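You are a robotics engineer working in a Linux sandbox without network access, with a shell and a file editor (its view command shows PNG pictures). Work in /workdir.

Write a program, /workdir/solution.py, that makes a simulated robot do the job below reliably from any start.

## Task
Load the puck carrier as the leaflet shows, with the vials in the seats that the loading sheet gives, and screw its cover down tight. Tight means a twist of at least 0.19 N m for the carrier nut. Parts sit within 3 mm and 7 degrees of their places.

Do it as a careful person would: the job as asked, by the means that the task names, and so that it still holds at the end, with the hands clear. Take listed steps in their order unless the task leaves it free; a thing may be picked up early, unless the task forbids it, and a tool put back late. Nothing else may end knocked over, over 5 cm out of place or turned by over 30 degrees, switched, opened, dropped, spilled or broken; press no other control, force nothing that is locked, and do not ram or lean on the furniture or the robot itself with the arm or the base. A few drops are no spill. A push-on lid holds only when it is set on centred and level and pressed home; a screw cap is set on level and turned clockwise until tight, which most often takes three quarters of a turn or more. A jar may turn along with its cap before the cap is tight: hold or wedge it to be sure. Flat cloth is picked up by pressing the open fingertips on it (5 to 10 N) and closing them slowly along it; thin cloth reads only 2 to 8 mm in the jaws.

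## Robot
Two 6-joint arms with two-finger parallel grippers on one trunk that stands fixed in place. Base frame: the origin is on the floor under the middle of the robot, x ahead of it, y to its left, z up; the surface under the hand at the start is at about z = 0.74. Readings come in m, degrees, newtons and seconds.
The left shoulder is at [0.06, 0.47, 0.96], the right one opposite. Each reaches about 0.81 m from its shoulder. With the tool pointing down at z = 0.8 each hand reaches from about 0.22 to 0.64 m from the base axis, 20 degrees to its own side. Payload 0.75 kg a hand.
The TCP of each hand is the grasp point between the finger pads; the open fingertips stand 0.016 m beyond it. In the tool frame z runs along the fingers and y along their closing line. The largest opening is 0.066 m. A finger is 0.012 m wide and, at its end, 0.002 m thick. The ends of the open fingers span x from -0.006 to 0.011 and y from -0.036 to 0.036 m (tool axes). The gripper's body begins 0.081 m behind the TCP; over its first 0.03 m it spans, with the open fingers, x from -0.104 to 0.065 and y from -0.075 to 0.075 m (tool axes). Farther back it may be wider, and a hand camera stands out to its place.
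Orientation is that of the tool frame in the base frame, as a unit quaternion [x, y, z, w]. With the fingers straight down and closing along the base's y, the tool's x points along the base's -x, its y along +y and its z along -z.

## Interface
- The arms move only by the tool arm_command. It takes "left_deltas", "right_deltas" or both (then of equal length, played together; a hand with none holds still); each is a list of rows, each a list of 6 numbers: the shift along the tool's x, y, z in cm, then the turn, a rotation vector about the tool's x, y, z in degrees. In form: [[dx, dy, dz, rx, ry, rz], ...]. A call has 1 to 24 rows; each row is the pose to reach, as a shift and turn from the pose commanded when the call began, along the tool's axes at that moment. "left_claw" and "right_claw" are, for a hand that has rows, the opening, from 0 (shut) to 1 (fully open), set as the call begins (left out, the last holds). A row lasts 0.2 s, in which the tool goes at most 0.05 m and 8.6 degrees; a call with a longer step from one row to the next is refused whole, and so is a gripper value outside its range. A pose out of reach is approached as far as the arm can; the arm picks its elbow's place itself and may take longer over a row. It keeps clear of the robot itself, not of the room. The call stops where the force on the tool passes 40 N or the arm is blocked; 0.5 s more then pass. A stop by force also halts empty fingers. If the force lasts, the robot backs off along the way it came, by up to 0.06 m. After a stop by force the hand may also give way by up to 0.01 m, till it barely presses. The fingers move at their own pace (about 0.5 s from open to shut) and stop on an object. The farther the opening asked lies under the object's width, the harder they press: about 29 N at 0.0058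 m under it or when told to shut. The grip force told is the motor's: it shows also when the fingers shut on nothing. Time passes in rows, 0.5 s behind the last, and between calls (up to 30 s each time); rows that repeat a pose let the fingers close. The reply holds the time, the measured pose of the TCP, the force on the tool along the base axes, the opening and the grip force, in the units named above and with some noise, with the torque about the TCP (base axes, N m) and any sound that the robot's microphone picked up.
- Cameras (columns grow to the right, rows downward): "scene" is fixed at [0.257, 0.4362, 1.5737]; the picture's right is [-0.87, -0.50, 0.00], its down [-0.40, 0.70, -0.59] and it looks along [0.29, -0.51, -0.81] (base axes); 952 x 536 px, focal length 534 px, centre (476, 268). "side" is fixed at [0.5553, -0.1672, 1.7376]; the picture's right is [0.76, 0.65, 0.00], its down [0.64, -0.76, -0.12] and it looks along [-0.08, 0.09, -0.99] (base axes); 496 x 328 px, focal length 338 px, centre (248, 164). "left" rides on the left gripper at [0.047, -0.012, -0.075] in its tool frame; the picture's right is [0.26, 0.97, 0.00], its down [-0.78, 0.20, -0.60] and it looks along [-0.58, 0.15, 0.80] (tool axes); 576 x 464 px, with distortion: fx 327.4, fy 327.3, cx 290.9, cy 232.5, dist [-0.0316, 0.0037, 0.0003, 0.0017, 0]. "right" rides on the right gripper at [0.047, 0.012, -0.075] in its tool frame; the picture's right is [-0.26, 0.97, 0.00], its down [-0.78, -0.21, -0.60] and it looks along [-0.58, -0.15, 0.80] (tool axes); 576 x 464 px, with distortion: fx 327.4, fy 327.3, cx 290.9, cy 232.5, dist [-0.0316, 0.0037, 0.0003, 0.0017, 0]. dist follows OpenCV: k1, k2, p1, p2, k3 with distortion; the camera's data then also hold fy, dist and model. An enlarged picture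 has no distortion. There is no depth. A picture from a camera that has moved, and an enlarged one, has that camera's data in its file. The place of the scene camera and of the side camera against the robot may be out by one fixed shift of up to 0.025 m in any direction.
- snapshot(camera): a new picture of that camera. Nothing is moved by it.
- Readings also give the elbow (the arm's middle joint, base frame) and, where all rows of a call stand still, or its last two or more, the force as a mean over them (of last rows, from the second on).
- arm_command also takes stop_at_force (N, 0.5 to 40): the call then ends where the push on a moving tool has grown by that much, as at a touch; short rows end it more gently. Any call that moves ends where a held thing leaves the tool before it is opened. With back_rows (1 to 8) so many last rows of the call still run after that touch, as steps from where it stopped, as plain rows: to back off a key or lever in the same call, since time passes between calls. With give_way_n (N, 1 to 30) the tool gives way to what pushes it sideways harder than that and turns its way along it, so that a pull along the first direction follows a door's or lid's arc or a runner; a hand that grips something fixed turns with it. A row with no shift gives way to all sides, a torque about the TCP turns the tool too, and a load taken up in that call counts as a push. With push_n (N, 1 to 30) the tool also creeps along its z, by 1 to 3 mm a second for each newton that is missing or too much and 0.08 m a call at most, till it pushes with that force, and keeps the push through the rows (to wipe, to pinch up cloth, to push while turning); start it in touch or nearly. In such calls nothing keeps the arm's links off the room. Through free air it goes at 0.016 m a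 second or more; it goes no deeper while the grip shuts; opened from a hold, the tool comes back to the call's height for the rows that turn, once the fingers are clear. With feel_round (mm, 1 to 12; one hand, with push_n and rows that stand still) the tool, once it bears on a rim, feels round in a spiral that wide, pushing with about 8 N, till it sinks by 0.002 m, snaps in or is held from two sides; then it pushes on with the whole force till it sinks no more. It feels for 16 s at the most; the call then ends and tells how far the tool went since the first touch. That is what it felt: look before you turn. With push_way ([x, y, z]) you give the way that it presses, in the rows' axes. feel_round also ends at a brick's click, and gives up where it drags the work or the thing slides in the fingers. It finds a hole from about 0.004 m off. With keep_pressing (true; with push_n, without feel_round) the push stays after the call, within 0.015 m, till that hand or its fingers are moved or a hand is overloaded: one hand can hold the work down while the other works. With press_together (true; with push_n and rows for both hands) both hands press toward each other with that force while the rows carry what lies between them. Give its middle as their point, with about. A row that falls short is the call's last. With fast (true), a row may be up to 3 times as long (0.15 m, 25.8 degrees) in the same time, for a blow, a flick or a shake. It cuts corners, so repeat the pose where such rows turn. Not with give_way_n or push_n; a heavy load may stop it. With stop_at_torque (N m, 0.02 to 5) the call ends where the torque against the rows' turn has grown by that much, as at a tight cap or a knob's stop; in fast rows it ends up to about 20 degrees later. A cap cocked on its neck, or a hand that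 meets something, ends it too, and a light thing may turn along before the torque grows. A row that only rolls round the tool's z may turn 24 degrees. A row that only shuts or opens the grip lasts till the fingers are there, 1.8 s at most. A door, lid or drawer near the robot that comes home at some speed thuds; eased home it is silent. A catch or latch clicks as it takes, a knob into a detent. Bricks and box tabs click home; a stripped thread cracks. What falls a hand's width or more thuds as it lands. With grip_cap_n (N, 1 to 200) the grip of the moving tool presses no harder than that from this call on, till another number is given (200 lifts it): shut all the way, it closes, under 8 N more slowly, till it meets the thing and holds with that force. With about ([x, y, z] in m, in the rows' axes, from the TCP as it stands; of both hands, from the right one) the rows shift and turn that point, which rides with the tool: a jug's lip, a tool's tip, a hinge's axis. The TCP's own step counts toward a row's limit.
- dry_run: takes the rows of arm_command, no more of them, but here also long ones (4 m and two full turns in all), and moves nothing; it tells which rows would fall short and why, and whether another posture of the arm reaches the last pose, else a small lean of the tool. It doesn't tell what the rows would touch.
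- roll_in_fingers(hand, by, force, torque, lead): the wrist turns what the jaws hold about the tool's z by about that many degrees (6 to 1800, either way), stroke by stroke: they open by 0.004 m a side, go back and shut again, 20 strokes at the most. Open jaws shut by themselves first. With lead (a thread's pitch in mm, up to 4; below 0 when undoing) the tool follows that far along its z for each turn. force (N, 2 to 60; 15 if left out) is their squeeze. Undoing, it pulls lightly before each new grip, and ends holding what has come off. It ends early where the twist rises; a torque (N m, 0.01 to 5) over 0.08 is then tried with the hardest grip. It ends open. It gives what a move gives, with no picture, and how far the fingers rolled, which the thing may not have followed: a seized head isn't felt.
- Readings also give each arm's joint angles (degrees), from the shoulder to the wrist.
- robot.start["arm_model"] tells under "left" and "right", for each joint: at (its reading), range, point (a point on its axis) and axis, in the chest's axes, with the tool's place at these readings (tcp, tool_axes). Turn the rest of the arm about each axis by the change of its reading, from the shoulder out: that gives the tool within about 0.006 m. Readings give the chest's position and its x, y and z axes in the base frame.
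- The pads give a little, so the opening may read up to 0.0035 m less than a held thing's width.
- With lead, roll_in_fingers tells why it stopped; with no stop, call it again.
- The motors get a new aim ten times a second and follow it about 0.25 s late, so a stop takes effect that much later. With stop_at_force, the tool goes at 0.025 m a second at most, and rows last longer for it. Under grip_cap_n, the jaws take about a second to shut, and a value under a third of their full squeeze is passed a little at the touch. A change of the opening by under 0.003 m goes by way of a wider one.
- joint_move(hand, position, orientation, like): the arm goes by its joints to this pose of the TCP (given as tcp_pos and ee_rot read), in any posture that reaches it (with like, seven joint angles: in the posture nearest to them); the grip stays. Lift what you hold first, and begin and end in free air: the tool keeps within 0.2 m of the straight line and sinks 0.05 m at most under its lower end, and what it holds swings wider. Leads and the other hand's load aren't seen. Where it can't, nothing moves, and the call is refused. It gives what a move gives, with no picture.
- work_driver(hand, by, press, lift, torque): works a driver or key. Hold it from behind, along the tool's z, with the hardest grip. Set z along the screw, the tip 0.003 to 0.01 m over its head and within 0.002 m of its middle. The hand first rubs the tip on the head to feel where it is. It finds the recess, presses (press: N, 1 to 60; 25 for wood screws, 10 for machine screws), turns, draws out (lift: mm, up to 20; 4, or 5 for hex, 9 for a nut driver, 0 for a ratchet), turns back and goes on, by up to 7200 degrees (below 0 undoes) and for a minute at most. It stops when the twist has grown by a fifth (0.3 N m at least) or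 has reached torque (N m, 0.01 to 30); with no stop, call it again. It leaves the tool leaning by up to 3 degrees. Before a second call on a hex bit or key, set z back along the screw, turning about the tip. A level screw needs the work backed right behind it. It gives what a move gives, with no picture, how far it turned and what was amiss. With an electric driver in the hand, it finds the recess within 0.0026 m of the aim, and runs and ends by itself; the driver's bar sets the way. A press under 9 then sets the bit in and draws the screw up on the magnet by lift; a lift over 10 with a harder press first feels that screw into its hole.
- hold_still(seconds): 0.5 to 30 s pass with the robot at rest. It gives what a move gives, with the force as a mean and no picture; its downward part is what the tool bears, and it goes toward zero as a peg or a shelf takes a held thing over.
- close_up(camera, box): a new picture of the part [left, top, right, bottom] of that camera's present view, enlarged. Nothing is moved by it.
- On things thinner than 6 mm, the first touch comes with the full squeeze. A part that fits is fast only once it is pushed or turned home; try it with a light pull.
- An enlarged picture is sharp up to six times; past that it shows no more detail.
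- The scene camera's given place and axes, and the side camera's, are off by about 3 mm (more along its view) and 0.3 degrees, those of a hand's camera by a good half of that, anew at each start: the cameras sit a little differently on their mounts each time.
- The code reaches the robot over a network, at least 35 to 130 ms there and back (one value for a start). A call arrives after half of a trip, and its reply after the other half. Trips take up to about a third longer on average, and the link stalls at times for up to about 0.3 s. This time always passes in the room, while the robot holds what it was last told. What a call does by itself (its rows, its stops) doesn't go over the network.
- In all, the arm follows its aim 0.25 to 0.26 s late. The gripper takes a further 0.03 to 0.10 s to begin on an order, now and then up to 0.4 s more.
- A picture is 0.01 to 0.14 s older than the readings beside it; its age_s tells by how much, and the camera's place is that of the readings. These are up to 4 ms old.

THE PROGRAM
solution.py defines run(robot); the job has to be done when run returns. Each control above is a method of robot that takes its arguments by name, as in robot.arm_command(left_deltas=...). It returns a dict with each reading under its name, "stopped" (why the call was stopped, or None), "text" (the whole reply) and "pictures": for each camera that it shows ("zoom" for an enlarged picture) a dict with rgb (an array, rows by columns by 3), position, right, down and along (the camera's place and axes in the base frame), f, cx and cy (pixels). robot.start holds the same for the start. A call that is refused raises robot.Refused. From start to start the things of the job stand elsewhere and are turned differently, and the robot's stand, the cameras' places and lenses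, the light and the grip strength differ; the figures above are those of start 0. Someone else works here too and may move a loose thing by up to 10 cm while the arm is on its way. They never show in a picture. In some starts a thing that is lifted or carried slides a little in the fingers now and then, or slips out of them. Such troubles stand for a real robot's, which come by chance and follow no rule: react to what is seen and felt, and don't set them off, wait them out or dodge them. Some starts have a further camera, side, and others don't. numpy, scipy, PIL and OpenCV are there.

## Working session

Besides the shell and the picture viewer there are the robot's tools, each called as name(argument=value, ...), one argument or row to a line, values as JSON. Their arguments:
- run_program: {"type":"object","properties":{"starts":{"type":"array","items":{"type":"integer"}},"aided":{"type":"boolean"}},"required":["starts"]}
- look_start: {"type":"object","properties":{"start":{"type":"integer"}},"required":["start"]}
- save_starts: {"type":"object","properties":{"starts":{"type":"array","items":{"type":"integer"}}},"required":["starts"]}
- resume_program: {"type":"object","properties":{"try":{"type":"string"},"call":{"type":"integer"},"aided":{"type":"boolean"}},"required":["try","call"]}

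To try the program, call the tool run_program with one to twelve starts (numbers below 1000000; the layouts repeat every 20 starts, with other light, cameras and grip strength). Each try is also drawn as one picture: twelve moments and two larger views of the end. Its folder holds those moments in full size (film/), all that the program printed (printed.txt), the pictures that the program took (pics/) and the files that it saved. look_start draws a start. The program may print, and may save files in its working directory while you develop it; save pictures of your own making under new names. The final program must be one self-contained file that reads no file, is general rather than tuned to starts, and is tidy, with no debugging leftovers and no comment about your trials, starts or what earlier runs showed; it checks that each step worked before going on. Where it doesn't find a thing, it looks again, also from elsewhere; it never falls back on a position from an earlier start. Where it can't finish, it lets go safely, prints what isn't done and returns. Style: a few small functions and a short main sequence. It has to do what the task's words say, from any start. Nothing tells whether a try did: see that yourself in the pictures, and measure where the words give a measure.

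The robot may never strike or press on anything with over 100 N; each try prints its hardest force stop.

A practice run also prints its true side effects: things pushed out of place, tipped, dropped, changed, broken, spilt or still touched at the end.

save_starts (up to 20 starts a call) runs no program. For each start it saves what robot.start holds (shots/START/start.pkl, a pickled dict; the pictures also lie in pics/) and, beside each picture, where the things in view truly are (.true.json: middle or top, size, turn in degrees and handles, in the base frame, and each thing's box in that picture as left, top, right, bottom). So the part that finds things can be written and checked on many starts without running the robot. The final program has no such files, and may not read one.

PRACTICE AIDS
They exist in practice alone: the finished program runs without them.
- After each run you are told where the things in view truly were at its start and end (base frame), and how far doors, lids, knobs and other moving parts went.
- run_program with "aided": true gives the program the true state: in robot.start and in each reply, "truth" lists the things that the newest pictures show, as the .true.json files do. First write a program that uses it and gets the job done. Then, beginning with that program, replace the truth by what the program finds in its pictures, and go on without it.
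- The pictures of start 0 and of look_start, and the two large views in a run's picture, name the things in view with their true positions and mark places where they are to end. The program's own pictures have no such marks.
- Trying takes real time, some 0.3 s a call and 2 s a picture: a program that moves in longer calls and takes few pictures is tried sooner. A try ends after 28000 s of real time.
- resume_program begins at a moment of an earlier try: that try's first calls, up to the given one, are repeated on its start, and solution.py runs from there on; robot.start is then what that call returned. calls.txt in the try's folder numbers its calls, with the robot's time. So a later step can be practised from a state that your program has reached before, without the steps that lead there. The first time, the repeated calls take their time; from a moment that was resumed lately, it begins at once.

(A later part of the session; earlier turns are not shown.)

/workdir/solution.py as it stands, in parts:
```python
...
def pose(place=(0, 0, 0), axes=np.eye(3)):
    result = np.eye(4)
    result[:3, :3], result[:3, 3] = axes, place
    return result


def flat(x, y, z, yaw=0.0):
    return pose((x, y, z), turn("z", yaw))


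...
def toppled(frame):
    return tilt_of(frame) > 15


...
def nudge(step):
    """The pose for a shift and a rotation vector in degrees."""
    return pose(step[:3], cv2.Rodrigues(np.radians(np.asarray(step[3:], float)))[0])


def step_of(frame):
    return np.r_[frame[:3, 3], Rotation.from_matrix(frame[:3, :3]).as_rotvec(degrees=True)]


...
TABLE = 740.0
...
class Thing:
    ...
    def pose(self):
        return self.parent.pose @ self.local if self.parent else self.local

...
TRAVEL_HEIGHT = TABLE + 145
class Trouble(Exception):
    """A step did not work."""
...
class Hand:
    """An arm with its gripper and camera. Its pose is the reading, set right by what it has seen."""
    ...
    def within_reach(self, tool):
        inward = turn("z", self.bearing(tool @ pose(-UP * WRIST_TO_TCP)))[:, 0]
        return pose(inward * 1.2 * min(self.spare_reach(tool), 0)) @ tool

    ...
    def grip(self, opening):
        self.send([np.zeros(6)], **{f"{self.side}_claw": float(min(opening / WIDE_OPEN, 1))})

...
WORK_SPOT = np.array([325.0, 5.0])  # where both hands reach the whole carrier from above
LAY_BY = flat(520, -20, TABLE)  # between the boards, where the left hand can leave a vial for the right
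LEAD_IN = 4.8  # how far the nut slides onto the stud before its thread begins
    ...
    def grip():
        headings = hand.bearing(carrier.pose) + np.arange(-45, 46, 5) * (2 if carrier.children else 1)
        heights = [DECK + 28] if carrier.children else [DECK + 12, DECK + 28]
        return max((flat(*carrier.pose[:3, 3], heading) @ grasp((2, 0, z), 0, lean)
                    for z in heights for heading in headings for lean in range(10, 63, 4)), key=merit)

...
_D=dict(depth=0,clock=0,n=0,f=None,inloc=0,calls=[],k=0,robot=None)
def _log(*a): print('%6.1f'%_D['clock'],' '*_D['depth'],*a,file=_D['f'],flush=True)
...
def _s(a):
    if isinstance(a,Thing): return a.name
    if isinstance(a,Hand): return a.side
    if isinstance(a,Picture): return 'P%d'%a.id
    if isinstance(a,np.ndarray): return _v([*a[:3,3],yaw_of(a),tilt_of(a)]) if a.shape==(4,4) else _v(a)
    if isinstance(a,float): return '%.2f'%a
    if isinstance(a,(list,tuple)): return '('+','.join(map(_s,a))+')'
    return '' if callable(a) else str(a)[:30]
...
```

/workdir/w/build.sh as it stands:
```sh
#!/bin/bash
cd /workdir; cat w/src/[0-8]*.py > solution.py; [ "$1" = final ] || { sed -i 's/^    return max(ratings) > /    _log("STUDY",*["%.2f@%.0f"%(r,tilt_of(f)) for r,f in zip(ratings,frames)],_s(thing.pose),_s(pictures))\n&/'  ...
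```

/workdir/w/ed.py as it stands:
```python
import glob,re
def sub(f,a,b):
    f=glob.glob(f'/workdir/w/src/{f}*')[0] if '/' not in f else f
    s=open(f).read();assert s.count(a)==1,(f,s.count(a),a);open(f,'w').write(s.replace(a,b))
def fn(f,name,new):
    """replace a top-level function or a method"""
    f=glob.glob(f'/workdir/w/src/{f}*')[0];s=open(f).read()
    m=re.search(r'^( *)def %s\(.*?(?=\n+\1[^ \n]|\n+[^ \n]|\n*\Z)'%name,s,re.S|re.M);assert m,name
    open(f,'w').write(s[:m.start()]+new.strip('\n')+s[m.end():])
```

View /workdir/runs/036_start93/film.png

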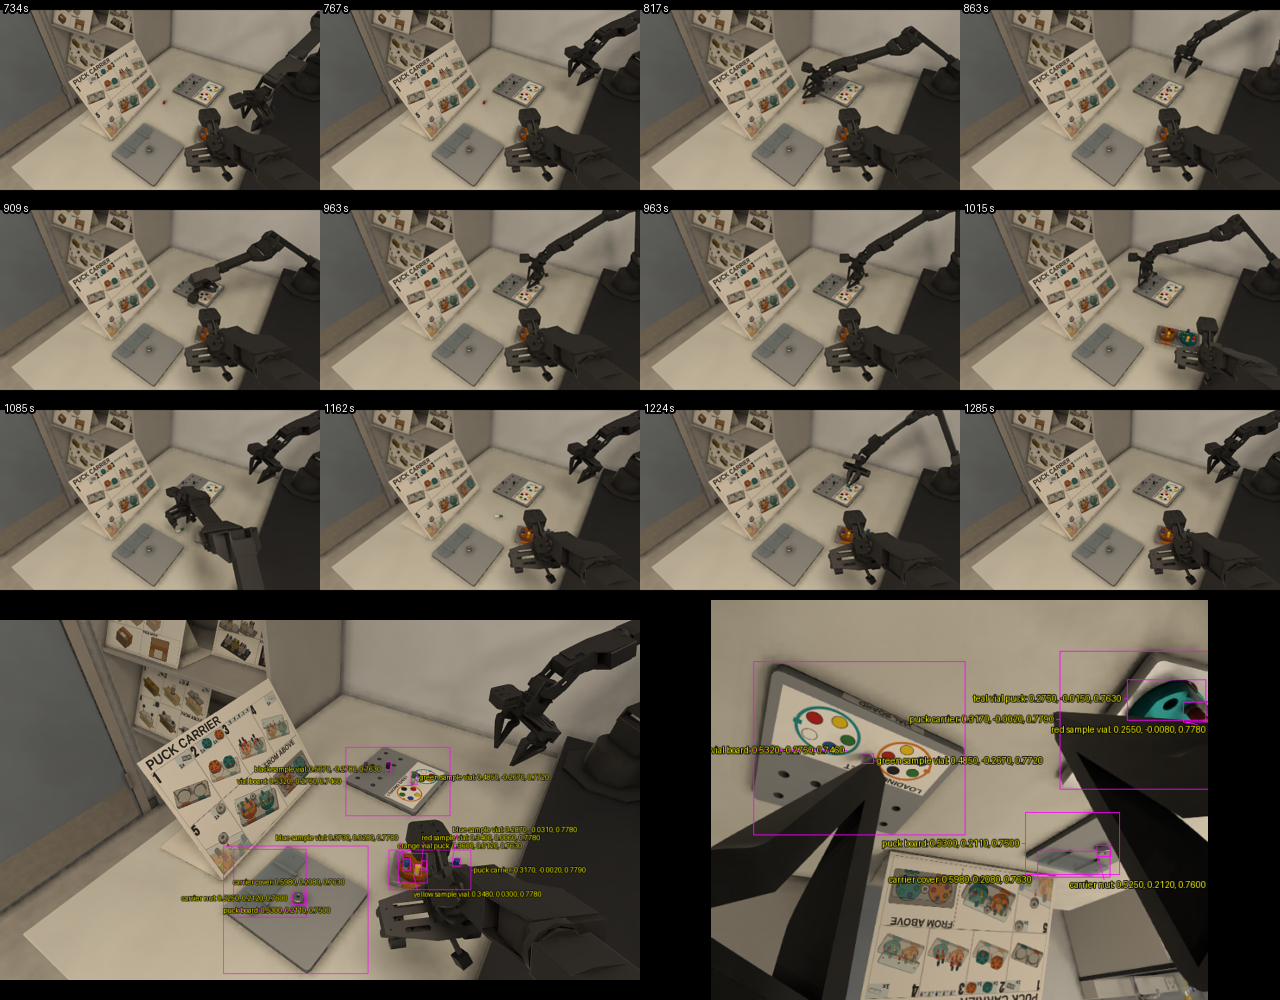

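```bash
cd /workdir && python3 - <<'E'
import sys;sys.path.insert(0,'/workdir/w')
from ed import *
sub('70','flat(520, -20, TABLE)','flat(515, -30, TABLE)')
E
cat > w/x_drop.py <<'E'
_tr=Hand.travel;_seen=[];_rng=[]
def _travel(s,goal):
    if not _rng:
        _rng.append(np.random.default_rng(int(_D['robot'].start['pictures']['scene']['rgb'].sum())))
        _rng.append(set(_rng[0].choice(9,3,replace=False)))
    t=s.children[0] if s.children else None
    if t and t.round and t not in _seen and norm(goal[:2,3]-WORK_SPOT)<130 and not toppled(t.pose):
        _seen.append(t)
        if len(_seen)-1 in _rng[1] or t.name=='nut':
            share=_rng[0].uniform(.25,1);mid=s.pose@nudge(step_of(inv(s.pose)@goal)*share);mid[2,3]=TRAVEL_HEIGHT
            _tr(s,s.within_reach(mid));_log('!! DROP',t.name,_s(s.pose));s.grip(s.opening+6);raise Trouble('test '+t.name)
    return _tr(s,goal)
Hand.travel=_travel
E
w/build.sh; cat w/x_drop.py >> solution.py; nproc
```

```text
2
```

run_program(
  starts=[85,86,87,88,89,91,92,96],
)

```text
start 85: the program ran to its end; ended at 1672 s after 1113 calls; force stops 0; side effects: none; picture: runs/037_start85/film.png
truly, at the start (base frame, m): puck carrier middle [0.528, -0.019, 0.779], turned -88.0 degrees; orange vial puck middle [0.478, 0.156, 0.763], turned 79.0 degrees; teal vial puck middle [0.488, 0.276, 0.763], turned -89.0 degrees; red sample vial middle [0.588, -0.274, 0.763], turned 81.0 degrees; yellow sample vial middle [0.55, -0.191, 0.763], turned 81.0 degrees; blue sample vial middle [0.527, -0.341, 0.763], turned 81.0 degrees; green sample vial middle [0.6, -0.199, 0.763], turned 81.0 degrees; black sample vial middle [0.539, -0.266, 0.763], turned 81.0 degrees; green sample vial middle [0.533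, -0.304, 0.763], turned 81.0 degrees; blue sample vial middle [0.576, -0.349, 0.763], turned 81.0 degrees; red sample vial middle [0.544, -0.229, 0.763], turned 81.0 degrees; yellow sample vial middle [0.582, -0.311, 0.763], turned 81.0 degrees; carrier cover middle [0.611, 0.205, 0.763], turned -95.0 degrees; carrier nut middle [0.538, 0.211, 0.76], turned 85.0 degrees; vial board middle [0.504, -0.261, 0.746], turned -99.0 degrees; purple sample vial middle [0.594, -0.236, 0.763], turned 81.0 degrees
truly, at the end (base frame, m): puck carrier middle [0.32, 0.036, 0.779], turned -99.0 degrees; orange vial puck middle [0.327, 0.081, 0.763], turned 82.0 degrees; teal vial puck middle [0.312, -0.007, 0.763], turned -96.0 degrees; red sample vial middle [0.324, 0.061, 0.778], turned -65.0 degrees; yellow sample vial middle [0.293, 0.002, 0.778], turned -131.0 degrees; blue sample vial middle [0.332, -0.003, 0.778], turned 118.0 degrees; green sample vial middle [0.341, 0.097, 0.778], turned 148.0 degrees; black sample vial middle [0.346, 0.073, 0.778], turned 89.0 degrees; green sample vial middle [0.314, 0.014, 0.778], turned 23.0 degrees; blue sample vial middle [0.317, 0.1, 0.778], turned 129.0 degrees; red sample vial middle [0.298, -0.022, 0.778], turned 169.0 degrees; yellow sample vial middle [0.306, 0.078, 0.778], turned 140.0 degrees; carrier cover middle [0.319, 0.036, 0.803], turned -99.0 degrees; carrier nut middle [0.32, 0.036, 0.815], turned -28.0 degrees; vial board middle [0.503, -0.261, 0.746], turned -99.0 degrees; puck board middle [0.543, 0.211, 0.75], turned -95.0 degrees
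Trouble: the orange puck is not to be seen at its place.
Trouble: test green vial.
Trouble: test yellow vial.
Trouble: test red vial.
Trouble: test nut.
The carrier is loaded and its nut is tight.

start 86: the program ran to its end; ended at 1834 s after 1065 calls; force stops 0; side effects: none; picture: runs/037_start86/film.png
truly, at the start (base frame, m): puck carrier middle [0.543, -0.047, 0.779], turned -90.0 degrees; orange vial puck middle [0.481, 0.162, 0.763], turned 91.0 degrees; teal vial puck middle [0.466, 0.281, 0.763], turned -77.0 degrees; red sample vial middle [0.592, -0.284, 0.763], turned 87.0 degrees; yellow sample vial middle [0.546, -0.206, 0.763], turned 87.0 degrees; blue sample vial middle [0.539, -0.358, 0.763], turned 87.0 degrees; green sample vial middle [0.596, -0.208, 0.763], turned 87.0 degrees; black sample vial middle [0.542, -0.282, 0.763], turned 87.0 degrees; green sample vial middle [0.541, -0.32, 0.763], turned 87.0 degrees; blue sample vial middle [0.589, -0.36, 0.763], turned 87.0 degrees; red sample vial middle [0.544, -0.244, 0.763], turned 87.0 degrees; yellow sample vial middle [0.591, -0.322, 0.763], turned 87.0 degrees; carrier cover middle [0.601, 0.237, 0.763], turned -83.0 degrees; carrier nut middle [0.528, 0.228, 0.76], turned 97.0 degrees; vial board middle [0.507, -0.28, 0.746], turned -93.0 degrees; purple sample vial middle [0.594, -0.246, 0.763], turned 87.0 degrees
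truly, at the end (base frame, m): puck carrier middle [0.314, -0.001, 0.779], turned -81.0 degrees; orange vial puck middle [0.307, 0.043, 0.763], turned 100.0 degrees; teal vial puck middle [0.321, -0.045, 0.763], turned -79.0 degrees; red sample vial middle [0.31, 0.023, 0.778], turned 162.0 degrees; yellow sample vial middle [0.3, -0.043, 0.778], turned 119.0 degrees; blue sample vial middle [0.339, -0.035, 0.778], turned 142.0 degrees; green sample vial middle [0.316, 0.062, 0.778], turned 2.0 degrees; black sample vial middle [0.327, 0.041, 0.778], turned -144.0 degrees; green sample vial middle [0.317, -0.024, 0.778], turned 131.0 degrees; blue sample vial middle [0.292, 0.058, 0.778], turned 142.0 degrees; red sample vial middle [0.312, -0.065, 0.778], turned 79.0 degrees; yellow sample vial middle [0.288, 0.034, 0.778], turned 139.0 degrees; carrier cover middle [0.313, -0.001, 0.803], turned -81.0 degrees; carrier nut middle [0.314, -0.001, 0.815], turned -15.0 degrees; vial board middle [0.507, -0.28, 0.746], turned -93.0 degrees; puck board middle [0.533, 0.229, 0.75], turned -83.0 degrees
Trouble: test blue vial.
Trouble: test black vial.
Trouble: test green vial.
Trouble: test nut.
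The carrier is loaded and its nut is tight.

start 87: the program ran to its end; ended at 2016 s after 1142 calls; force stops 1, the hardest at 47 N; side effects: none; picture: runs/037_start87/film.png
truly, at the start (base frame, m): puck carrier middle [0.54, -0.052, 0.779], turned -81.0 degrees; orange vial puck middle [0.467, 0.149, 0.763], turned 85.0 degrees; teal vial puck middle [0.464, 0.27, 0.763], turned -83.0 degrees; red sample vial middle [0.592, -0.294, 0.763], turned 88.0 degrees; yellow sample vial middle [0.545, -0.217, 0.763], turned 88.0 degrees; blue sample vial middle [0.54, -0.368, 0.763], turned 88.0 degrees; green sample vial middle [0.595, -0.218, 0.763], turned 88.0 degrees; black sample vial middle [0.542, -0.292, 0.763], turned 88.0 degrees; green sample vial middle [0.541, -0.33, 0.763], turned 88.0 degrees; blue sample vial middle [0.59, -0.37, 0.763], turned 88.0 degrees; red sample vial middle [0.544, -0.255, 0.763], turned 88.0 degrees; yellow sample vial middle [0.591, -0.332, 0.763], turned 88.0 degrees; carrier cover middle [0.594, 0.212, 0.763], turned -89.0 degrees; carrier nut middle [0.521, 0.211, 0.76], turned 91.0 degrees; vial board middle [0.507, -0.291, 0.746], turned -92.0 degrees; purple sample vial middle [0.594, -0.256, 0.763], turned 88.0 degrees
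truly, at the end (base frame, m): puck carrier middle [0.313, -0.004, 0.779], turned -127.0 degrees; orange vial puck middle [0.34, 0.032, 0.763], turned 52.0 degrees; teal vial puck middle [0.287, -0.04, 0.763], turned -128.0 degrees; red sample vial middle [0.328, 0.016, 0.778], turned 122.0 degrees; yellow sample vial middle [0.275, -0.022, 0.778], turned 103.0 degrees; blue sample vial middle [0.307, -0.047, 0.778], turned 135.0 degrees; green sample vial middle [0.36, 0.038, 0.778], turned 123.0 degrees; black sample vial middle [0.352, 0.014, 0.778], turned -60.0 degrees; green sample vial middle [0.3, -0.023, 0.778], turned 173.0 degrees; blue sample vial middle [0.341, 0.053, 0.778], turned 128.0 degrees; red sample vial middle [0.267, -0.046, 0.778], turned 156.0 degrees; yellow sample vial middle [0.321, 0.04, 0.778], turned -38.0 degrees; carrier cover middle [0.313, -0.004, 0.803], turned -127.0 degrees; carrier nut middle [0.468, 0.149, 0.76], turned 93.0 degrees; vial board middle [0.507, -0.292, 0.746], turned -92.0 degrees; puck board middle [0.525, 0.211, 0.75], turned -89.0 degrees
Trouble: test blue vial.
Trouble: test yellow vial.
Trouble: test black vial.
Trouble: test nut.
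Trouble: a move broke off: stopped in row 23 (left hand): the force on the tool passed its limit at 47 N (the readings are from after the stop); the commanded pose is now the measured one.
Trouble: the fingers missed the nut.
Trouble: the fingers missed the nut.
Trouble: the fingers missed the nut.
Trouble: the fingers missed the nut.
Trouble: the fingers missed the nut.
Trouble: the fingers missed the nut.
Giving up, since a step fails again and again. Not done: nut.

start 88: the program ran to its end; ended at 2539 s after 1056 calls; force stops 3, the hardest at 57 N; side effects: none; picture: runs/037_start88/film.png
truly, at the start (base frame, m): puck carrier middle [0.527, -0.047, 0.779], turned -97.0 degrees; orange vial puck middle [0.461, 0.172, 0.763], turned 75.0 degrees; teal vial puck middle [0.479, 0.291, 0.763], turned -93.0 degrees; red sample vial middle [0.628, -0.272, 0.763], turned 88.0 degrees; yellow sample vial middle [0.58, -0.195, 0.763], turned 88.0 degrees; blue sample vial middle [0.576, -0.347, 0.763], turned 88.0 degrees; green sample vial middle [0.63, -0.196, 0.763], turned 88.0 degrees; black sample vial middle [0.578, -0.271, 0.763], turned 88.0 degrees; green sample vial middle [0.577, -0.309, 0.763], turned 88.0 degrees; blue sample vial middle [0.626, -0.348, 0.763], turned 88.0 degrees; red sample vial middle [0.579, -0.233, 0.763], turned 88.0 degrees; yellow sample vial middle [0.627, -0.31, 0.763], turned 88.0 degrees; carrier cover middle [0.596, 0.212, 0.763], turned -99.0 degrees; carrier nut middle [0.524, 0.223, 0.76], turned 81.0 degrees; vial board middle [0.543, -0.27, 0.746], turned -92.0 degrees; purple sample vial middle [0.629, -0.234, 0.763], turned 88.0 degrees
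truly, at the end (base frame, m): puck carrier middle [0.32, 0.028, 0.779], turned -145.0 degrees; orange vial puck middle [0.357, 0.054, 0.763], turned 37.0 degrees; teal vial puck middle [0.283, 0.003, 0.763], turned -146.0 degrees; red sample vial middle [0.34, 0.041, 0.778], turned 100.0 degrees; yellow sample vial middle [0.277, 0.023, 0.778], turned 149.0 degrees; blue sample vial middle [0.299, -0.009, 0.778], turned -64.0 degrees; green sample vial middle [0.378, 0.055, 0.778], turned 111.0 degrees; black sample vial middle [0.364, 0.034, 0.778], turned 177.0 degrees; green sample vial middle [0.3, 0.015, 0.778], turned 27.0 degrees; blue sample vial middle [0.363, 0.074, 0.778], turned 109.0 degrees; red sample vial middle [0.262, 0.004, 0.778], turned 142.0 degrees; yellow sample vial middle [0.34, 0.066, 0.778], turned 136.0 degrees; carrier cover middle [0.319, 0.029, 0.803], turned -145.0 degrees; carrier nut middle [0.541, 0.158, 0.765], turned -120.0 degrees; vial board middle [0.543, -0.27, 0.746], turned -91.0 degrees; puck board middle [0.529, 0.222, 0.75], turned -99.0 degrees
Trouble: test blue vial.
Trouble: test green vial.
Trouble: test yellow vial.
Trouble: test nut.
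Trouble: a move broke off: stopped in row 11 (left hand): the force on the tool passed its limit at 46 N (the readings are from after the stop); the commanded pose is now the measured one.
Trouble: a move broke off: stopped in row 11 (left hand): the force on the tool passed its limit at 57 N (the readings are from after the stop); the commanded pose is now the measured one.
Trouble: a move broke off: stopped in row 2 (left hand): the force on the tool passed its limit at 54 N (the readings are from after the stop); the commanded pose is now the measured one.
Trouble: the left arm does not get where it is sent.
Trouble: the left arm does not get where it is sent.
Trouble: the left arm does not get where it is sent.
Trouble: the left arm does not get where it is sent.
Giving up, since a step fails again and again. Not done: nut.

start 89: the program ran to its end; ended at 1972 s after 1112 calls; force stops 0; side effects: none; picture: runs/037_start89/film.png
truly, at the start (base frame, m): puck carrier middle [0.531, -0.021, 0.779], turned -100.0 degrees; orange vial puck middle [0.487, 0.171, 0.763], turned 85.0 degrees; teal vial puck middle [0.485, 0.292, 0.763], turned -83.0 degrees; red sample vial middle [0.593, -0.287, 0.763], turned 86.0 degrees; yellow sample vial middle [0.549, -0.208, 0.763], turned 86.0 degrees; blue sample vial middle [0.538, -0.359, 0.763], turned 86.0 degrees; green sample vial middle [0.599, -0.211, 0.763], turned 86.0 degrees; black sample vial middle [0.543, -0.283, 0.763], turned 86.0 degrees; green sample vial middle [0.541, -0.321, 0.763], turned 86.0 degrees; blue sample vial middle [0.588, -0.363, 0.763], turned 86.0 degrees; red sample vial middle [0.546, -0.245, 0.763], turned 86.0 degrees; yellow sample vial middle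 [0.59, -0.325, 0.763], turned 86.0 degrees; carrier cover middle [0.614, 0.234, 0.763], turned -89.0 degrees; carrier nut middle [0.541, 0.233, 0.76], turned 91.0 degrees; vial board middle [0.508, -0.281, 0.746], turned -94.0 degrees; purple sample vial middle [0.596, -0.249, 0.763], turned 86.0 degrees
truly, at the end (base frame, m): puck carrier middle [0.316, -0.009, 0.779], turned -86.0 degrees; orange vial puck middle [0.313, 0.036, 0.763], turned 95.0 degrees; teal vial puck middle [0.319, -0.053, 0.763], turned -84.0 degrees; red sample vial middle [0.315, 0.016, 0.778], turned 155.0 degrees; yellow sample vial middle [0.299, -0.049, 0.778], turned 118.0 degrees; blue sample vial middle [0.338, -0.045, 0.778], turned 150.0 degrees; green sample vial middle [0.324, 0.054, 0.778], turned -80.0 degrees; black sample vial middle [0.334, 0.032, 0.778], turned 105.0 degrees; green sample vial middle [0.318, -0.032, 0.778], turned 106.0 degrees; blue sample vial middle [0.3, 0.052, 0.778], turned 141.0 degrees; red sample vial middle [0.309, -0.071, 0.778], turned 45.0 degrees; yellow sample vial middle [0.294, 0.028, 0.778], turned -121.0 degrees; carrier cover middle [0.315, -0.009, 0.803], turned -86.0 degrees; carrier nut middle [0.539, 0.215, 0.76], turned 67.0 degrees; vial board middle [0.508, -0.281, 0.746], turned -94.0 degrees; puck board middle [0.545, 0.23, 0.75], turned -89.0 degrees
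Trouble: test red vial.
Trouble: test yellow vial.
Trouble: a move broke off: stopped in row 10 (right hand): the held thing left the tool; the commanded pose is now the measured one.
Trouble: test nut.
Trouble: a move broke off: stopped in row 1 (left hand): the held thing left the tool; the commanded pose is now the measured one.
Trouble: the fingers missed the nut.
Trouble: the fingers missed the nut.
Trouble: the fingers missed the nut.
Trouble: the fingers missed the nut.
Trouble: the fingers missed the nut.
Trouble: the fingers missed the nut.
Giving up, since a step fails again and again. Not done: nut.

start 91: the program ran to its end; ended at 1805 s after 1044 calls; force stops 0; side effects: none; picture: runs/037_start91/film.png
truly, at the start (base frame, m): puck carrier middle [0.529, -0.053, 0.779], turned -82.0 degrees; orange vial puck middle [0.488, 0.182, 0.763], turned 98.0 degrees; teal vial puck middle [0.46, 0.299, 0.763], turned -70.0 degrees; red sample vial middle [0.621, -0.287, 0.763], turned 90.0 degrees; yellow sample vial middle [0.571, -0.212, 0.763], turned 90.0 degrees; blue sample vial middle [0.571, -0.364, 0.763], turned 90.0 degrees; green sample vial middle [0.621, -0.211, 0.763], turned 90.0 degrees; black sample vial middle [0.571, -0.288, 0.763], turned 90.0 degrees; green sample vial middle [0.571, -0.326, 0.763], turned 90.0 degrees; blue sample vial middle [0.621, -0.363, 0.763], turned 90.0 degrees; red sample vial middle [0.571, -0.25, 0.763], turned 90.0 degrees; yellow sample vial middle [0.621, -0.325, 0.763], turned 90.0 degrees; carrier cover middle [0.598, 0.271, 0.763], turned -76.0 degrees; carrier nut middle [0.527, 0.254, 0.76], turned 104.0 degrees; puck board middle [0.532, 0.255, 0.75], turned -76.0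 degrees; vial board middle [0.536, -0.288, 0.746], turned -90.0 degrees
truly, at the end (base frame, m): puck carrier middle [0.31, 0.019, 0.779], turned -70.0 degrees; orange vial puck middle [0.295, 0.062, 0.763], turned 111.0 degrees; teal vial puck middle [0.325, -0.022, 0.763], turned -72.0 degrees; red sample vial middle [0.302, 0.043, 0.778], turned 178.0 degrees; yellow sample vial middle [0.305, -0.023, 0.778], turned -79.0 degrees; blue sample vial middle [0.342, -0.01, 0.778], turned 137.0 degrees; green sample vial middle [0.299, 0.082, 0.778], turned -129.0 degrees; black sample vial middle [0.315, 0.064, 0.778], turned 124.0 degrees; green sample vial middle [0.319, -0.002, 0.778], turned -40.0 degrees; blue sample vial middle [0.277, 0.074, 0.778], turned 145.0 degrees; red sample vial middle [0.319, -0.042, 0.778], turned 95.0 degrees; yellow sample vial middle [0.278, 0.049, 0.778], turned 145.0 degrees; carrier cover middle [0.31, 0.019, 0.803], turned -70.0 degrees; carrier nut middle [0.31, 0.019, 0.815], turned -19.0 degrees; vial board middle [0.536, -0.287, 0.746], turned -90.0 degrees; puck board middle [0.532, 0.255, 0.75], turned -76.0 degrees
Trouble: test green vial.
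Trouble: test yellow vial.
Trouble: the yellow vial is not to be seen.
Trouble: a move broke off: stopped in row 13 (right hand): the held thing left the tool; the commanded pose is now the measured one.
Trouble: a move broke off: stopped in row 8 (right hand): the held thing left the tool; the commanded pose is now the measured one.
Trouble: test green vial.
Trouble: test nut.
The carrier is loaded and its nut is tight.

start 92: the program ran to its end; ended at 1602 s after 1003 calls; force stops 0; side effects: none; picture: runs/037_start92/film.png
truly, at the start (base frame, m): puck carrier middle [0.536, -0.019, 0.779], turned -102.0 degrees; orange vial puck middle [0.475, 0.149, 0.763], turned 90.0 degrees; teal vial puck middle [0.463, 0.269, 0.763], turned -78.0 degrees; red sample vial middle [0.625, -0.293, 0.763], turned 85.0 degrees; yellow sample vial middle [0.582, -0.213, 0.763], turned 85.0 degrees; blue sample vial middle [0.569, -0.365, 0.763], turned 85.0 degrees; green sample vial middle [0.632, -0.218, 0.763], turned 85.0 degrees; black sample vial middle [0.575, -0.289, 0.763], turned 85.0 degrees; green sample vial middle [0.572, -0.327, 0.763], turned 85.0 degrees; blue sample vial middle [0.619, -0.369, 0.763], turned 85.0 degrees; red sample vial middle [0.579, -0.251, 0.763], turned 85.0 degrees; yellow sample vial middle [0.622, -0.331, 0.763], turned 85.0 degrees; carrier cover middle [0.596, 0.222, 0.763], turned -84.0 degrees; carrier nut middle [0.524, 0.215, 0.76], turned 96.0 degrees; puck board middle [0.529, 0.215, 0.75], turned -84.0 degrees; vial board middle [0.54, -0.286, 0.746], turned -95.0 degrees
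truly, at the end (base frame, m): puck carrier middle [0.312, 0.017, 0.779], turned -66.0 degrees; orange vial puck middle [0.294, 0.058, 0.763], turned 114.0 degrees; teal vial puck middle [0.33, -0.024, 0.763], turned -69.0 degrees; red sample vial middle [0.303, 0.038, 0.778], turned 14.0 degrees; yellow sample vial middle [0.309, -0.026, 0.778], turned 120.0 degrees; blue sample vial middle [0.346, -0.011, 0.778], turned 130.0 degrees; green sample vial middle [0.299, 0.079, 0.778], turned -173.0 degrees; black sample vial middle [0.316, 0.06, 0.778], turned 131.0 degrees; green sample vial middle [0.323, -0.004, 0.778], turned 149.0 degrees; blue sample vial middle [0.276, 0.069, 0.778], turned 141.0 degrees; red sample vial middle [0.325, -0.044, 0.778], turned 39.0 degrees; yellow sample vial middle [0.278, 0.044, 0.778], turned 139.0 degrees; carrier cover middle [0.312, 0.016, 0.803], turned -66.0 degrees; carrier nut middle [0.312, 0.017, 0.815], turned -32.0 degrees; puck board middle [0.529, 0.215, 0.75], turned -84.0 degrees; vial board middle [0.54, -0.286, 0.746], turned -95.0 degrees
Trouble: test blue vial.
Trouble: test green vial.
Trouble: a move broke off: stopped in row 10 (right hand): the held thing left the tool; the commanded pose is now the measured one.
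Trouble: test red vial.
Trouble: test nut.
The carrier is loaded and its nut is tight.

start 96: the program ran to its end; ended at 1007 s after 479 calls; force stops 0; side effects: none; picture: runs/037_start96/film.png
truly, at the start (base frame, m): puck carrier middle [0.544, -0.043, 0.779], turned -84.0 degrees; orange vial puck middle [0.463, 0.16, 0.763], turned 77.0 degrees; teal vial puck middle [0.478, 0.279, 0.763], turned -91.0 degrees; red sample vial middle [0.59, -0.289, 0.763], turned 83.0 degrees; yellow sample vial middle [0.549, -0.207, 0.763], turned 83.0 degrees; blue sample vial middle [0.531, -0.358, 0.763], turned 83.0 degrees; green sample vial middle [0.599, -0.213, 0.763], turned 83.0 degrees; black sample vial middle [0.54, -0.283, 0.763], turned 83.0 degrees; green sample vial middle [0.535, -0.321, 0.763], turned 83.0 degrees; blue sample vial middle [0.581, -0.364, 0.763], turned 83.0 degrees; red sample vial middle [0.545, -0.245, 0.763], turned 83.0 degrees; yellow sample vial middle [0.585, -0.327, 0.763], turned 83.0 degrees; carrier cover middle [0.598, 0.203, 0.763], turned -97.0 degrees; carrier nut middle [0.525, 0.212, 0.76], turned 83.0 degrees; puck board middle [0.53, 0.212, 0.75], turned -97.0 degrees; vial board middle [0.505, -0.279, 0.746], turned -97.0 degrees
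truly, at the end (base frame, m): puck carrier middle [0.317, -0.011, 0.779], turned -112.0 degrees; orange vial puck middle [0.333, 0.03, 0.763], turned 69.0 degrees; teal vial puck middle [0.3, -0.052, 0.763], turned -111.0 degrees; red sample vial middle [0.589, -0.289, 0.763], turned 83.0 degrees; yellow sample vial middle [0.439, -0.15, 0.752], turned 135.0 degrees; blue sample vial middle [0.321, -0.052, 0.778], turned 126.0 degrees; green sample vial middle [0.599, -0.213, 0.763], turned 83.0 degrees; black sample vial middle [0.54, -0.283, 0.763], turned 83.0 degrees; green sample vial middle [0.308, -0.032, 0.778], turned 95.0 degrees; blue sample vial middle [0.58, -0.364, 0.763], turned 83.0 degrees; red sample vial middle [0.544, -0.245, 0.763], turned 83.0 degrees; yellow sample vial middle [0.585, -0.327, 0.763], turned 83.0 degrees; carrier cover middle [0.598, 0.203, 0.763], turned -97.0 degrees; carrier nut middle [0.525, 0.212, 0.76], turned 83.0 degrees; vial board middle [0.505, -0.279, 0.746], turned -97.0 degrees; puck board middle [0.53, 0.212, 0.75], turned -97.0 degrees
Trouble: test yellow vial.
Trouble: the fingers missed the yellow vial.
Trouble: the fingers missed the yellow vial.
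Trouble: the fingers missed the yellow vial.
Trouble: the fingers missed the yellow vial.
Trouble: the fingers missed the yellow vial.
Trouble: the fingers missed the yellow vial.
Trouble: the fingers missed the yellow vial.
Giving up, since a step fails again and again. Not done: vials, cover, nut.
```

```bash
cd /workdir; for s in 87 88 89; do echo == $s; sed -n '/DROP nut/,$p' runs/037_start$s/log.txt | grep -E 'STUDY|-> \([01]|TEXT|!!|set_down|claw call#[0-9]* 0.0 ->' | sed 's/   */ /g' | cut -c1-175 | head -24; done;  for s in 85 86 91 92; do echo == $s; sed -n '/DROP nut/,/set_nut/p' runs/037_start$s/log.txt | grep -E 'STUDY|-> \([01]|TEXT|!!|set_down|claw call#[0-9]* 0.0 ->' | sed 's/   */ /g' | cut -c1-175 | head -14; done
```

```text
== 87
1174.4 !! DROP nut [319.2 -1.5 897.1 72.5 176.9]
1175.4 !! Trouble('test nut')
1230.3 STUDY 0.22@0 0.24@34 0.32@0 0.33@0 0.29@0 0.27@0 0.33@0 0.24@36 0.25@101 0.30@0 [398.8 37.0 777.1 -107.5 0.1] (P220,P221,P222)
1304.8 STUDY 0.31@0 0.25@0 0.28@0 0.28@180 0.23@0 0.20@180 0.20@51 0.32@36 0.35@0 0.35@0 [365.3 0.6 758.0 -107.5 0.0] (P226,P227,P228)
1368.3 TEXT arm_command stopped in row 23 (left hand): the force on the tool passed its limit at 47 N (the readings are from after the stop); the commanded pose is now the mea
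1368.3 !! Trouble('a move broke off: stopped in row 23 (left hand): the force on the tool passed its limit at 47 N (the readings are from after the stop); the commanded pose i
1405.2 STUDY 0.27@0 0.48@0 0.27@91 0.34@0 0.38@47 0.48@0 0.54@180 0.38@0 0.34@180 0.27@107 [366.8 32.0 820.3 -107.5 180.0] (P235,P236,P237)
1405.2 -> (1,0,0)
1443.6 claw call#857 0.0 -> 24.1 33.1
1446.4 set_down left nut 180 0
1470.2 !! Trouble('the fingers missed the nut')
1505.7 STUDY 0.56@180 0.56@180 0.48@0 0.35@48 0.42@48 0.56@180 0.48@0 0.56@180 0.48@0 0.42@45 [467.1 151.4 768.9 51.8 180.0] (P243,P244,P245)
1505.7 -> (1,0,0)
1547.8 claw call#907 0.0 -> 23.8 32.8
1550.6 set_down left nut 180 0
1575.7 !! Trouble('the fingers missed the nut')
1613.0 STUDY 0.57@180 0.57@180 0.41@46 0.50@0 0.42@46 0.57@180 0.50@0 0.57@180 0.50@0 0.42@46 [470.4 147.3 768.0 51.8 179.9] (P252,P253,P254)
1613.0 -> (1,0,0)
1654.7 claw call#959 0.0 -> 23.8 32.7
1657.5 set_down left nut 180 0
1682.5 !! Trouble('the fingers missed the nut')
1720.2 STUDY 0.57@180 0.57@180 0.41@48 0.49@0 0.41@48 0.57@180 0.49@0 0.57@180 0.44@36 0.49@0 [471.1 147.0 766.9 51.8 180.0] (P261,P262,P263)
1720.2 -> (1,0,0)
1760.0 claw call#1009 0.0 -> 24.0 33.6
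== 88
1327.2 !! DROP nut [379.2 79.9 887.3 95.2 179.0]
1328.2 !! Trouble('test nut')
1457.0 STUDY 0.37@47 0.39@44 0.39@88 0.33@0 0.43@47 0.35@89 0.21@49 0.40@49 0.15@0 0.36@180 [385.6 42.8 734.4 114.9 47.2] (P221,P222,P223)
1457.0 -> (1,180,8)
1490.0 TEXT arm_command stopped in row 11 (left hand): the force on the tool passed its limit at 46 N (the readings are from after the stop); the commanded pose is now the mea
1490.0 !! Trouble('a move broke off: stopped in row 11 (left hand): the force on the tool passed its limit at 46 N (the readings are from after the stop); the commanded pose i
1607.0 STUDY 0.22@75 0.34@0 0.40@42 0.37@94 0.36@43 0.37@75 0.35@0 0.38@0 0.38@0 0.35@40 [266.4 -22.2 736.1 109.4 42.3] (P229,P230,P231)
1607.0 -> (1,180,4)
1640.2 TEXT arm_command stopped in row 11 (left hand): the force on the tool passed its limit at 57 N (the readings are from after the stop); the commanded pose is now the mea
1640.2 !! Trouble('a move broke off: stopped in row 11 (left hand): the force on the tool passed its limit at 57 N (the readings are from after the stop); the commanded pose i
1696.3 STUDY 0.35@47 0.37@0 0.28@62 0.32@63 0.36@44 0.37@84 0.33@0 0.33@47 0.30@42 0.28@45 [323.6 21.1 748.8 -143.4 84.1] (P234,P235,P236)
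1803.8 STUDY 0.32@48 0.33@52 0.34@49 0.35@47 0.37@42 0.33@91 0.31@0 0.29@0 0.29@0 0.24@86 [392.3 52.4 727.0 145.6 41.5] (P240,P241,P242)
1875.8 TEXT arm_command None ["left hand out of reach, approached as far as the arm can: row 23 (row 23: the arm would meet the robot's body; short by 0.013 m and 1.0 degrees)
1879.6 STUDY 0.27@45 0.37@71 0.36@45 0.35@32 0.37@51 0.33@48 0.30@85 0.35@51 0.28@57 0.36@0 [334.1 15.9 739.8 47.1 71.2] (P244,P245,P246)
1954.4 STUDY 0.29@51 0.36@36 0.31@51 0.30@46 0.39@46 0.36@80 0.35@0 0.31@47 0.33@0 0.31@43 [310.8 15.0 749.4 -170.0 46.4] (P248,P249,P250)
1954.4 -> (1,0,0)
1995.4 TEXT arm_command stopped in row 2 (left hand): the force on the tool passed its limit at 54 N (the readings are from after the stop); the commanded pose is now the meas
1995.4 !! Trouble('a move broke off: stopped in row 2 (left hand): the force on the tool passed its limit at 54 N (the readings are from after the stop); the commanded pose is
2080.6 TEXT arm_command None ["left hand out of reach, approached as far as the arm can: row 22 (row 22: the arm would meet the robot's body; short by 0.01 m and 0.0 degrees)"
2084.4 STUDY 0.29@48 0.31@45 0.29@51 0.34@32 0.34@52 0.37@88 0.31@0 0.36@50 0.27@37 0.36@94 [326.3 20.4 752.3 -141.0 87.8] (P260,P261,P262)
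2196.4 STUDY 0.31@0 0.45@47 0.38@0 0.34@90 0.38@0 0.35@51 0.33@50 0.38@42 0.40@39 0.32@98 [499.6 -229.0 747.8 110.5 47.5] (P266,P267,P268)
2196.4 -> (1,180,44)
2228.6 TEXT arm_command None ['left hand out of reach, approached as far as the arm can: row 7 (row 7: joint 2 at its end (1 is at the shoulder); short by 0.009 m and 0.0 degr
2233.5 TEXT arm_command None ['left hand out of reach, approached as far as the arm can: row 5 (row 5: joint 2 at its end (1 is at the shoulder); short by 0.022 m and 0.0 degr
== 89
1332.8 !! DROP nut [371.1 49.8 896.4 91.0 178.6]
1333.7 TEXT arm_command None ['heard: thud']
1333.7 !! Trouble('test nut')
1362.1 STUDY 0.52@0 0.57@180 0.41@44 0.51@0 0.44@46 0.51@0 0.57@180 0.57@180 0.47@34 0.51@0 [489.0 49.0 753.2 91.1 180.0] (P228,P229,P230)
1362.1 -> (1,0,8)
1401.7 claw call#914 0.0 -> 24.0 26.9
1404.5 set_down left nut 180 0
1431.4 claw call#940 0.0 -> 24.0 27.2
1434.0 set_down left nut 90 10
1438.9 TEXT arm_command None ['heard: thud']
1439.7 TEXT arm_command stopped in row 1 (left hand): the held thing left the tool; the commanded pose is now the measured one ['stopped in row 1 (left hand): the held thing l
1439.7 !! Trouble('a move broke off: stopped in row 1 (left hand): the held thing left the tool; the commanded pose is now the measured one')
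1482.4 STUDY 0.57@180 0.57@180 0.49@0 0.38@48 0.57@180 0.34@46 0.49@0 0.57@180 0.48@0 0.41@37 [540.5 214.2 767.5 -140.1 180.0] (P238,P239,P240)
1482.4 -> (1,0,0)
1526.6 claw call#968 0.0 -> 28.0 26.5
1526.6 !! Trouble('the fingers missed the nut')
1571.5 STUDY 0.57@180 0.57@180 0.40@48 0.48@0 0.40@46 0.57@180 0.48@0 0.57@180 0.48@0 0.42@43 [542.4 213.9 761.8 152.0 180.0] (P244,P245,P246)
1571.5 -> (1,0,0)
1618.5 claw call#997 0.0 -> 28.1 26.6
1618.5 !! Trouble('the fingers missed the nut')
1658.5 STUDY 0.57@180 0.57@180 0.48@0 0.40@48 0.57@180 0.40@46 0.48@0 0.57@180 0.48@0 0.42@40 [541.2 213.2 763.3 152.0 180.0] (P251,P252,P253)
1658.5 -> (1,0,0)
1702.6 claw call#1023 0.0 -> 28.1 27.4
1702.6 !! Trouble('the fingers missed the nut')
== 85
1340.9 !! DROP nut [477.1 154.2 889.1 128.5 179.1]
1341.9 TEXT arm_command None ['heard: thud']
1341.9 !! Trouble('test nut')
1378.7 STUDY 0.50@0 0.50@0 0.32@48 0.35@88 0.49@0 0.40@45 0.36@99 0.50@0 0.42@35 0.38@70 [474.7 153.3 746.4 -51.8 0.0] (P252,P253,P254)
== 86
1543.6 !! DROP nut [475.1 164.4 889.3 132.6 179.6]
1544.6 TEXT arm_command None ['heard: thud']
1544.6 !! Trouble('test nut')
1580.3 STUDY 0.44@0 0.35@45 0.44@0 0.34@91 0.36@43 0.32@47 0.43@0 0.40@36 0.44@0 0.35@70 [475.5 157.6 750.2 -49.1 0.0] (P236,P237,P238)
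== 91
1526.4 !! DROP nut [452.8 165.4 888.9 125.6 178.9]
1528.3 TEXT arm_command None ['heard: thud']
1528.3 !! Trouble('test nut')
1562.9 STUDY 0.55@0 0.55@0 0.36@46 0.38@90 0.55@0 0.42@48 0.35@96 0.55@0 0.43@42 0.44@70 [450.4 167.9 754.0 -55.0 0.0] (P262,P263,P264)
== 92
1279.8 !! DROP nut [397.4 90.7 888.9 103.1 179.1]
1280.8 TEXT arm_command None ['heard: thud']
1280.8 !! Trouble('test nut')
1317.0 STUDY 0.52@0 0.52@0 0.37@48 0.26@106 0.52@0 0.41@42 0.36@95 0.52@0 0.41@75 0.38@40 [398.1 92.7 737.4 -77.0 0.0] (P229,P230,P231)
```

```bash
cd /workdir && sed -n '/DROP yellow/,$p' runs/037_start96/log.txt | grep -E 'STUDY|-> \([01]|TEXT|!!|set_down|claw call#[0-9]* 0.0 ->' | sed 's/   */ /g' | cut -c1-175 | head -30
```

```text
 388.1 !! DROP yellow vial [444.9 -139.3 891.4 -138.3 159.3]
 389.5 TEXT arm_command None ['heard: thud']
 389.5 !! Trouble('test yellow vial')
 428.8 STUDY 0.51@76 0.34@87 0.26@32 0.51@76 0.38@83 0.30@36 0.20@0 0.36@26 0.40@84 0.20@0 [451.4 -129.6 731.3 -108.1 75.7] (P78,P79,P80)
 428.8 -> (1,180,28)
 470.9 !! Trouble('the fingers missed the yellow vial')
 514.5 STUDY 0.51@76 0.32@87 0.32@34 0.10@0 0.26@37 0.37@84 0.19@0 0.41@84 0.36@25 0.20@0 [452.7 -128.7 732.6 -107.7 75.7] (P88,P89,P90)
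 514.5 -> (0.60,90,0)
 558.2 !! Trouble('the fingers missed the yellow vial')
 604.7 STUDY 0.55@75 0.33@88 0.32@33 0.17@0 0.27@36 0.38@82 0.19@0 0.43@82 0.38@26 0.24@0 [452.1 -128.7 735.0 -108.1 74.7] (P96,P97,P98)
 604.7 -> (1,180,24)
 645.4 !! Trouble('the fingers missed the yellow vial')
 689.7 STUDY 0.55@74 0.33@87 0.29@32 0.21@0 0.31@36 0.37@84 0.19@0 0.43@82 0.36@24 0.11@0 [453.2 -129.0 733.2 -110.4 74.3] (P105,P106,P107)
 689.7 -> (0.60,90,0)
 731.9 !! Trouble('the fingers missed the yellow vial')
 778.1 STUDY 0.52@76 0.35@88 0.23@32 0.18@0 0.26@36 0.35@85 0.19@0 0.43@82 0.33@29 0.20@0 [452.5 -128.2 734.3 -107.5 75.8] (P113,P114,P115)
 778.1 -> (1,180,28)
 819.1 !! Trouble('the fingers missed the yellow vial')
 863.0 STUDY 0.46@79 0.31@88 0.30@32 0.12@0 0.27@37 0.35@83 0.20@0 0.55@74 0.35@24 0.20@0 [452.6 -128.7 736.5 -109.7 73.6] (P122,P123,P124)
 863.0 -> (0.60,90,0)
 904.7 !! Trouble('the fingers missed the yellow vial')
 952.3 STUDY 0.54@75 0.34@88 0.30@32 0.20@0 0.26@37 0.39@82 0.19@0 0.43@82 0.37@26 0.24@0 [452.1 -128.8 734.6 -108.7 74.6] (P131,P132,P133)
 952.3 -> (1,180,24)
 992.9 !! Trouble('the fingers missed the yellow vial')
 992.9 !! Trouble('a step fails again and again')
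```

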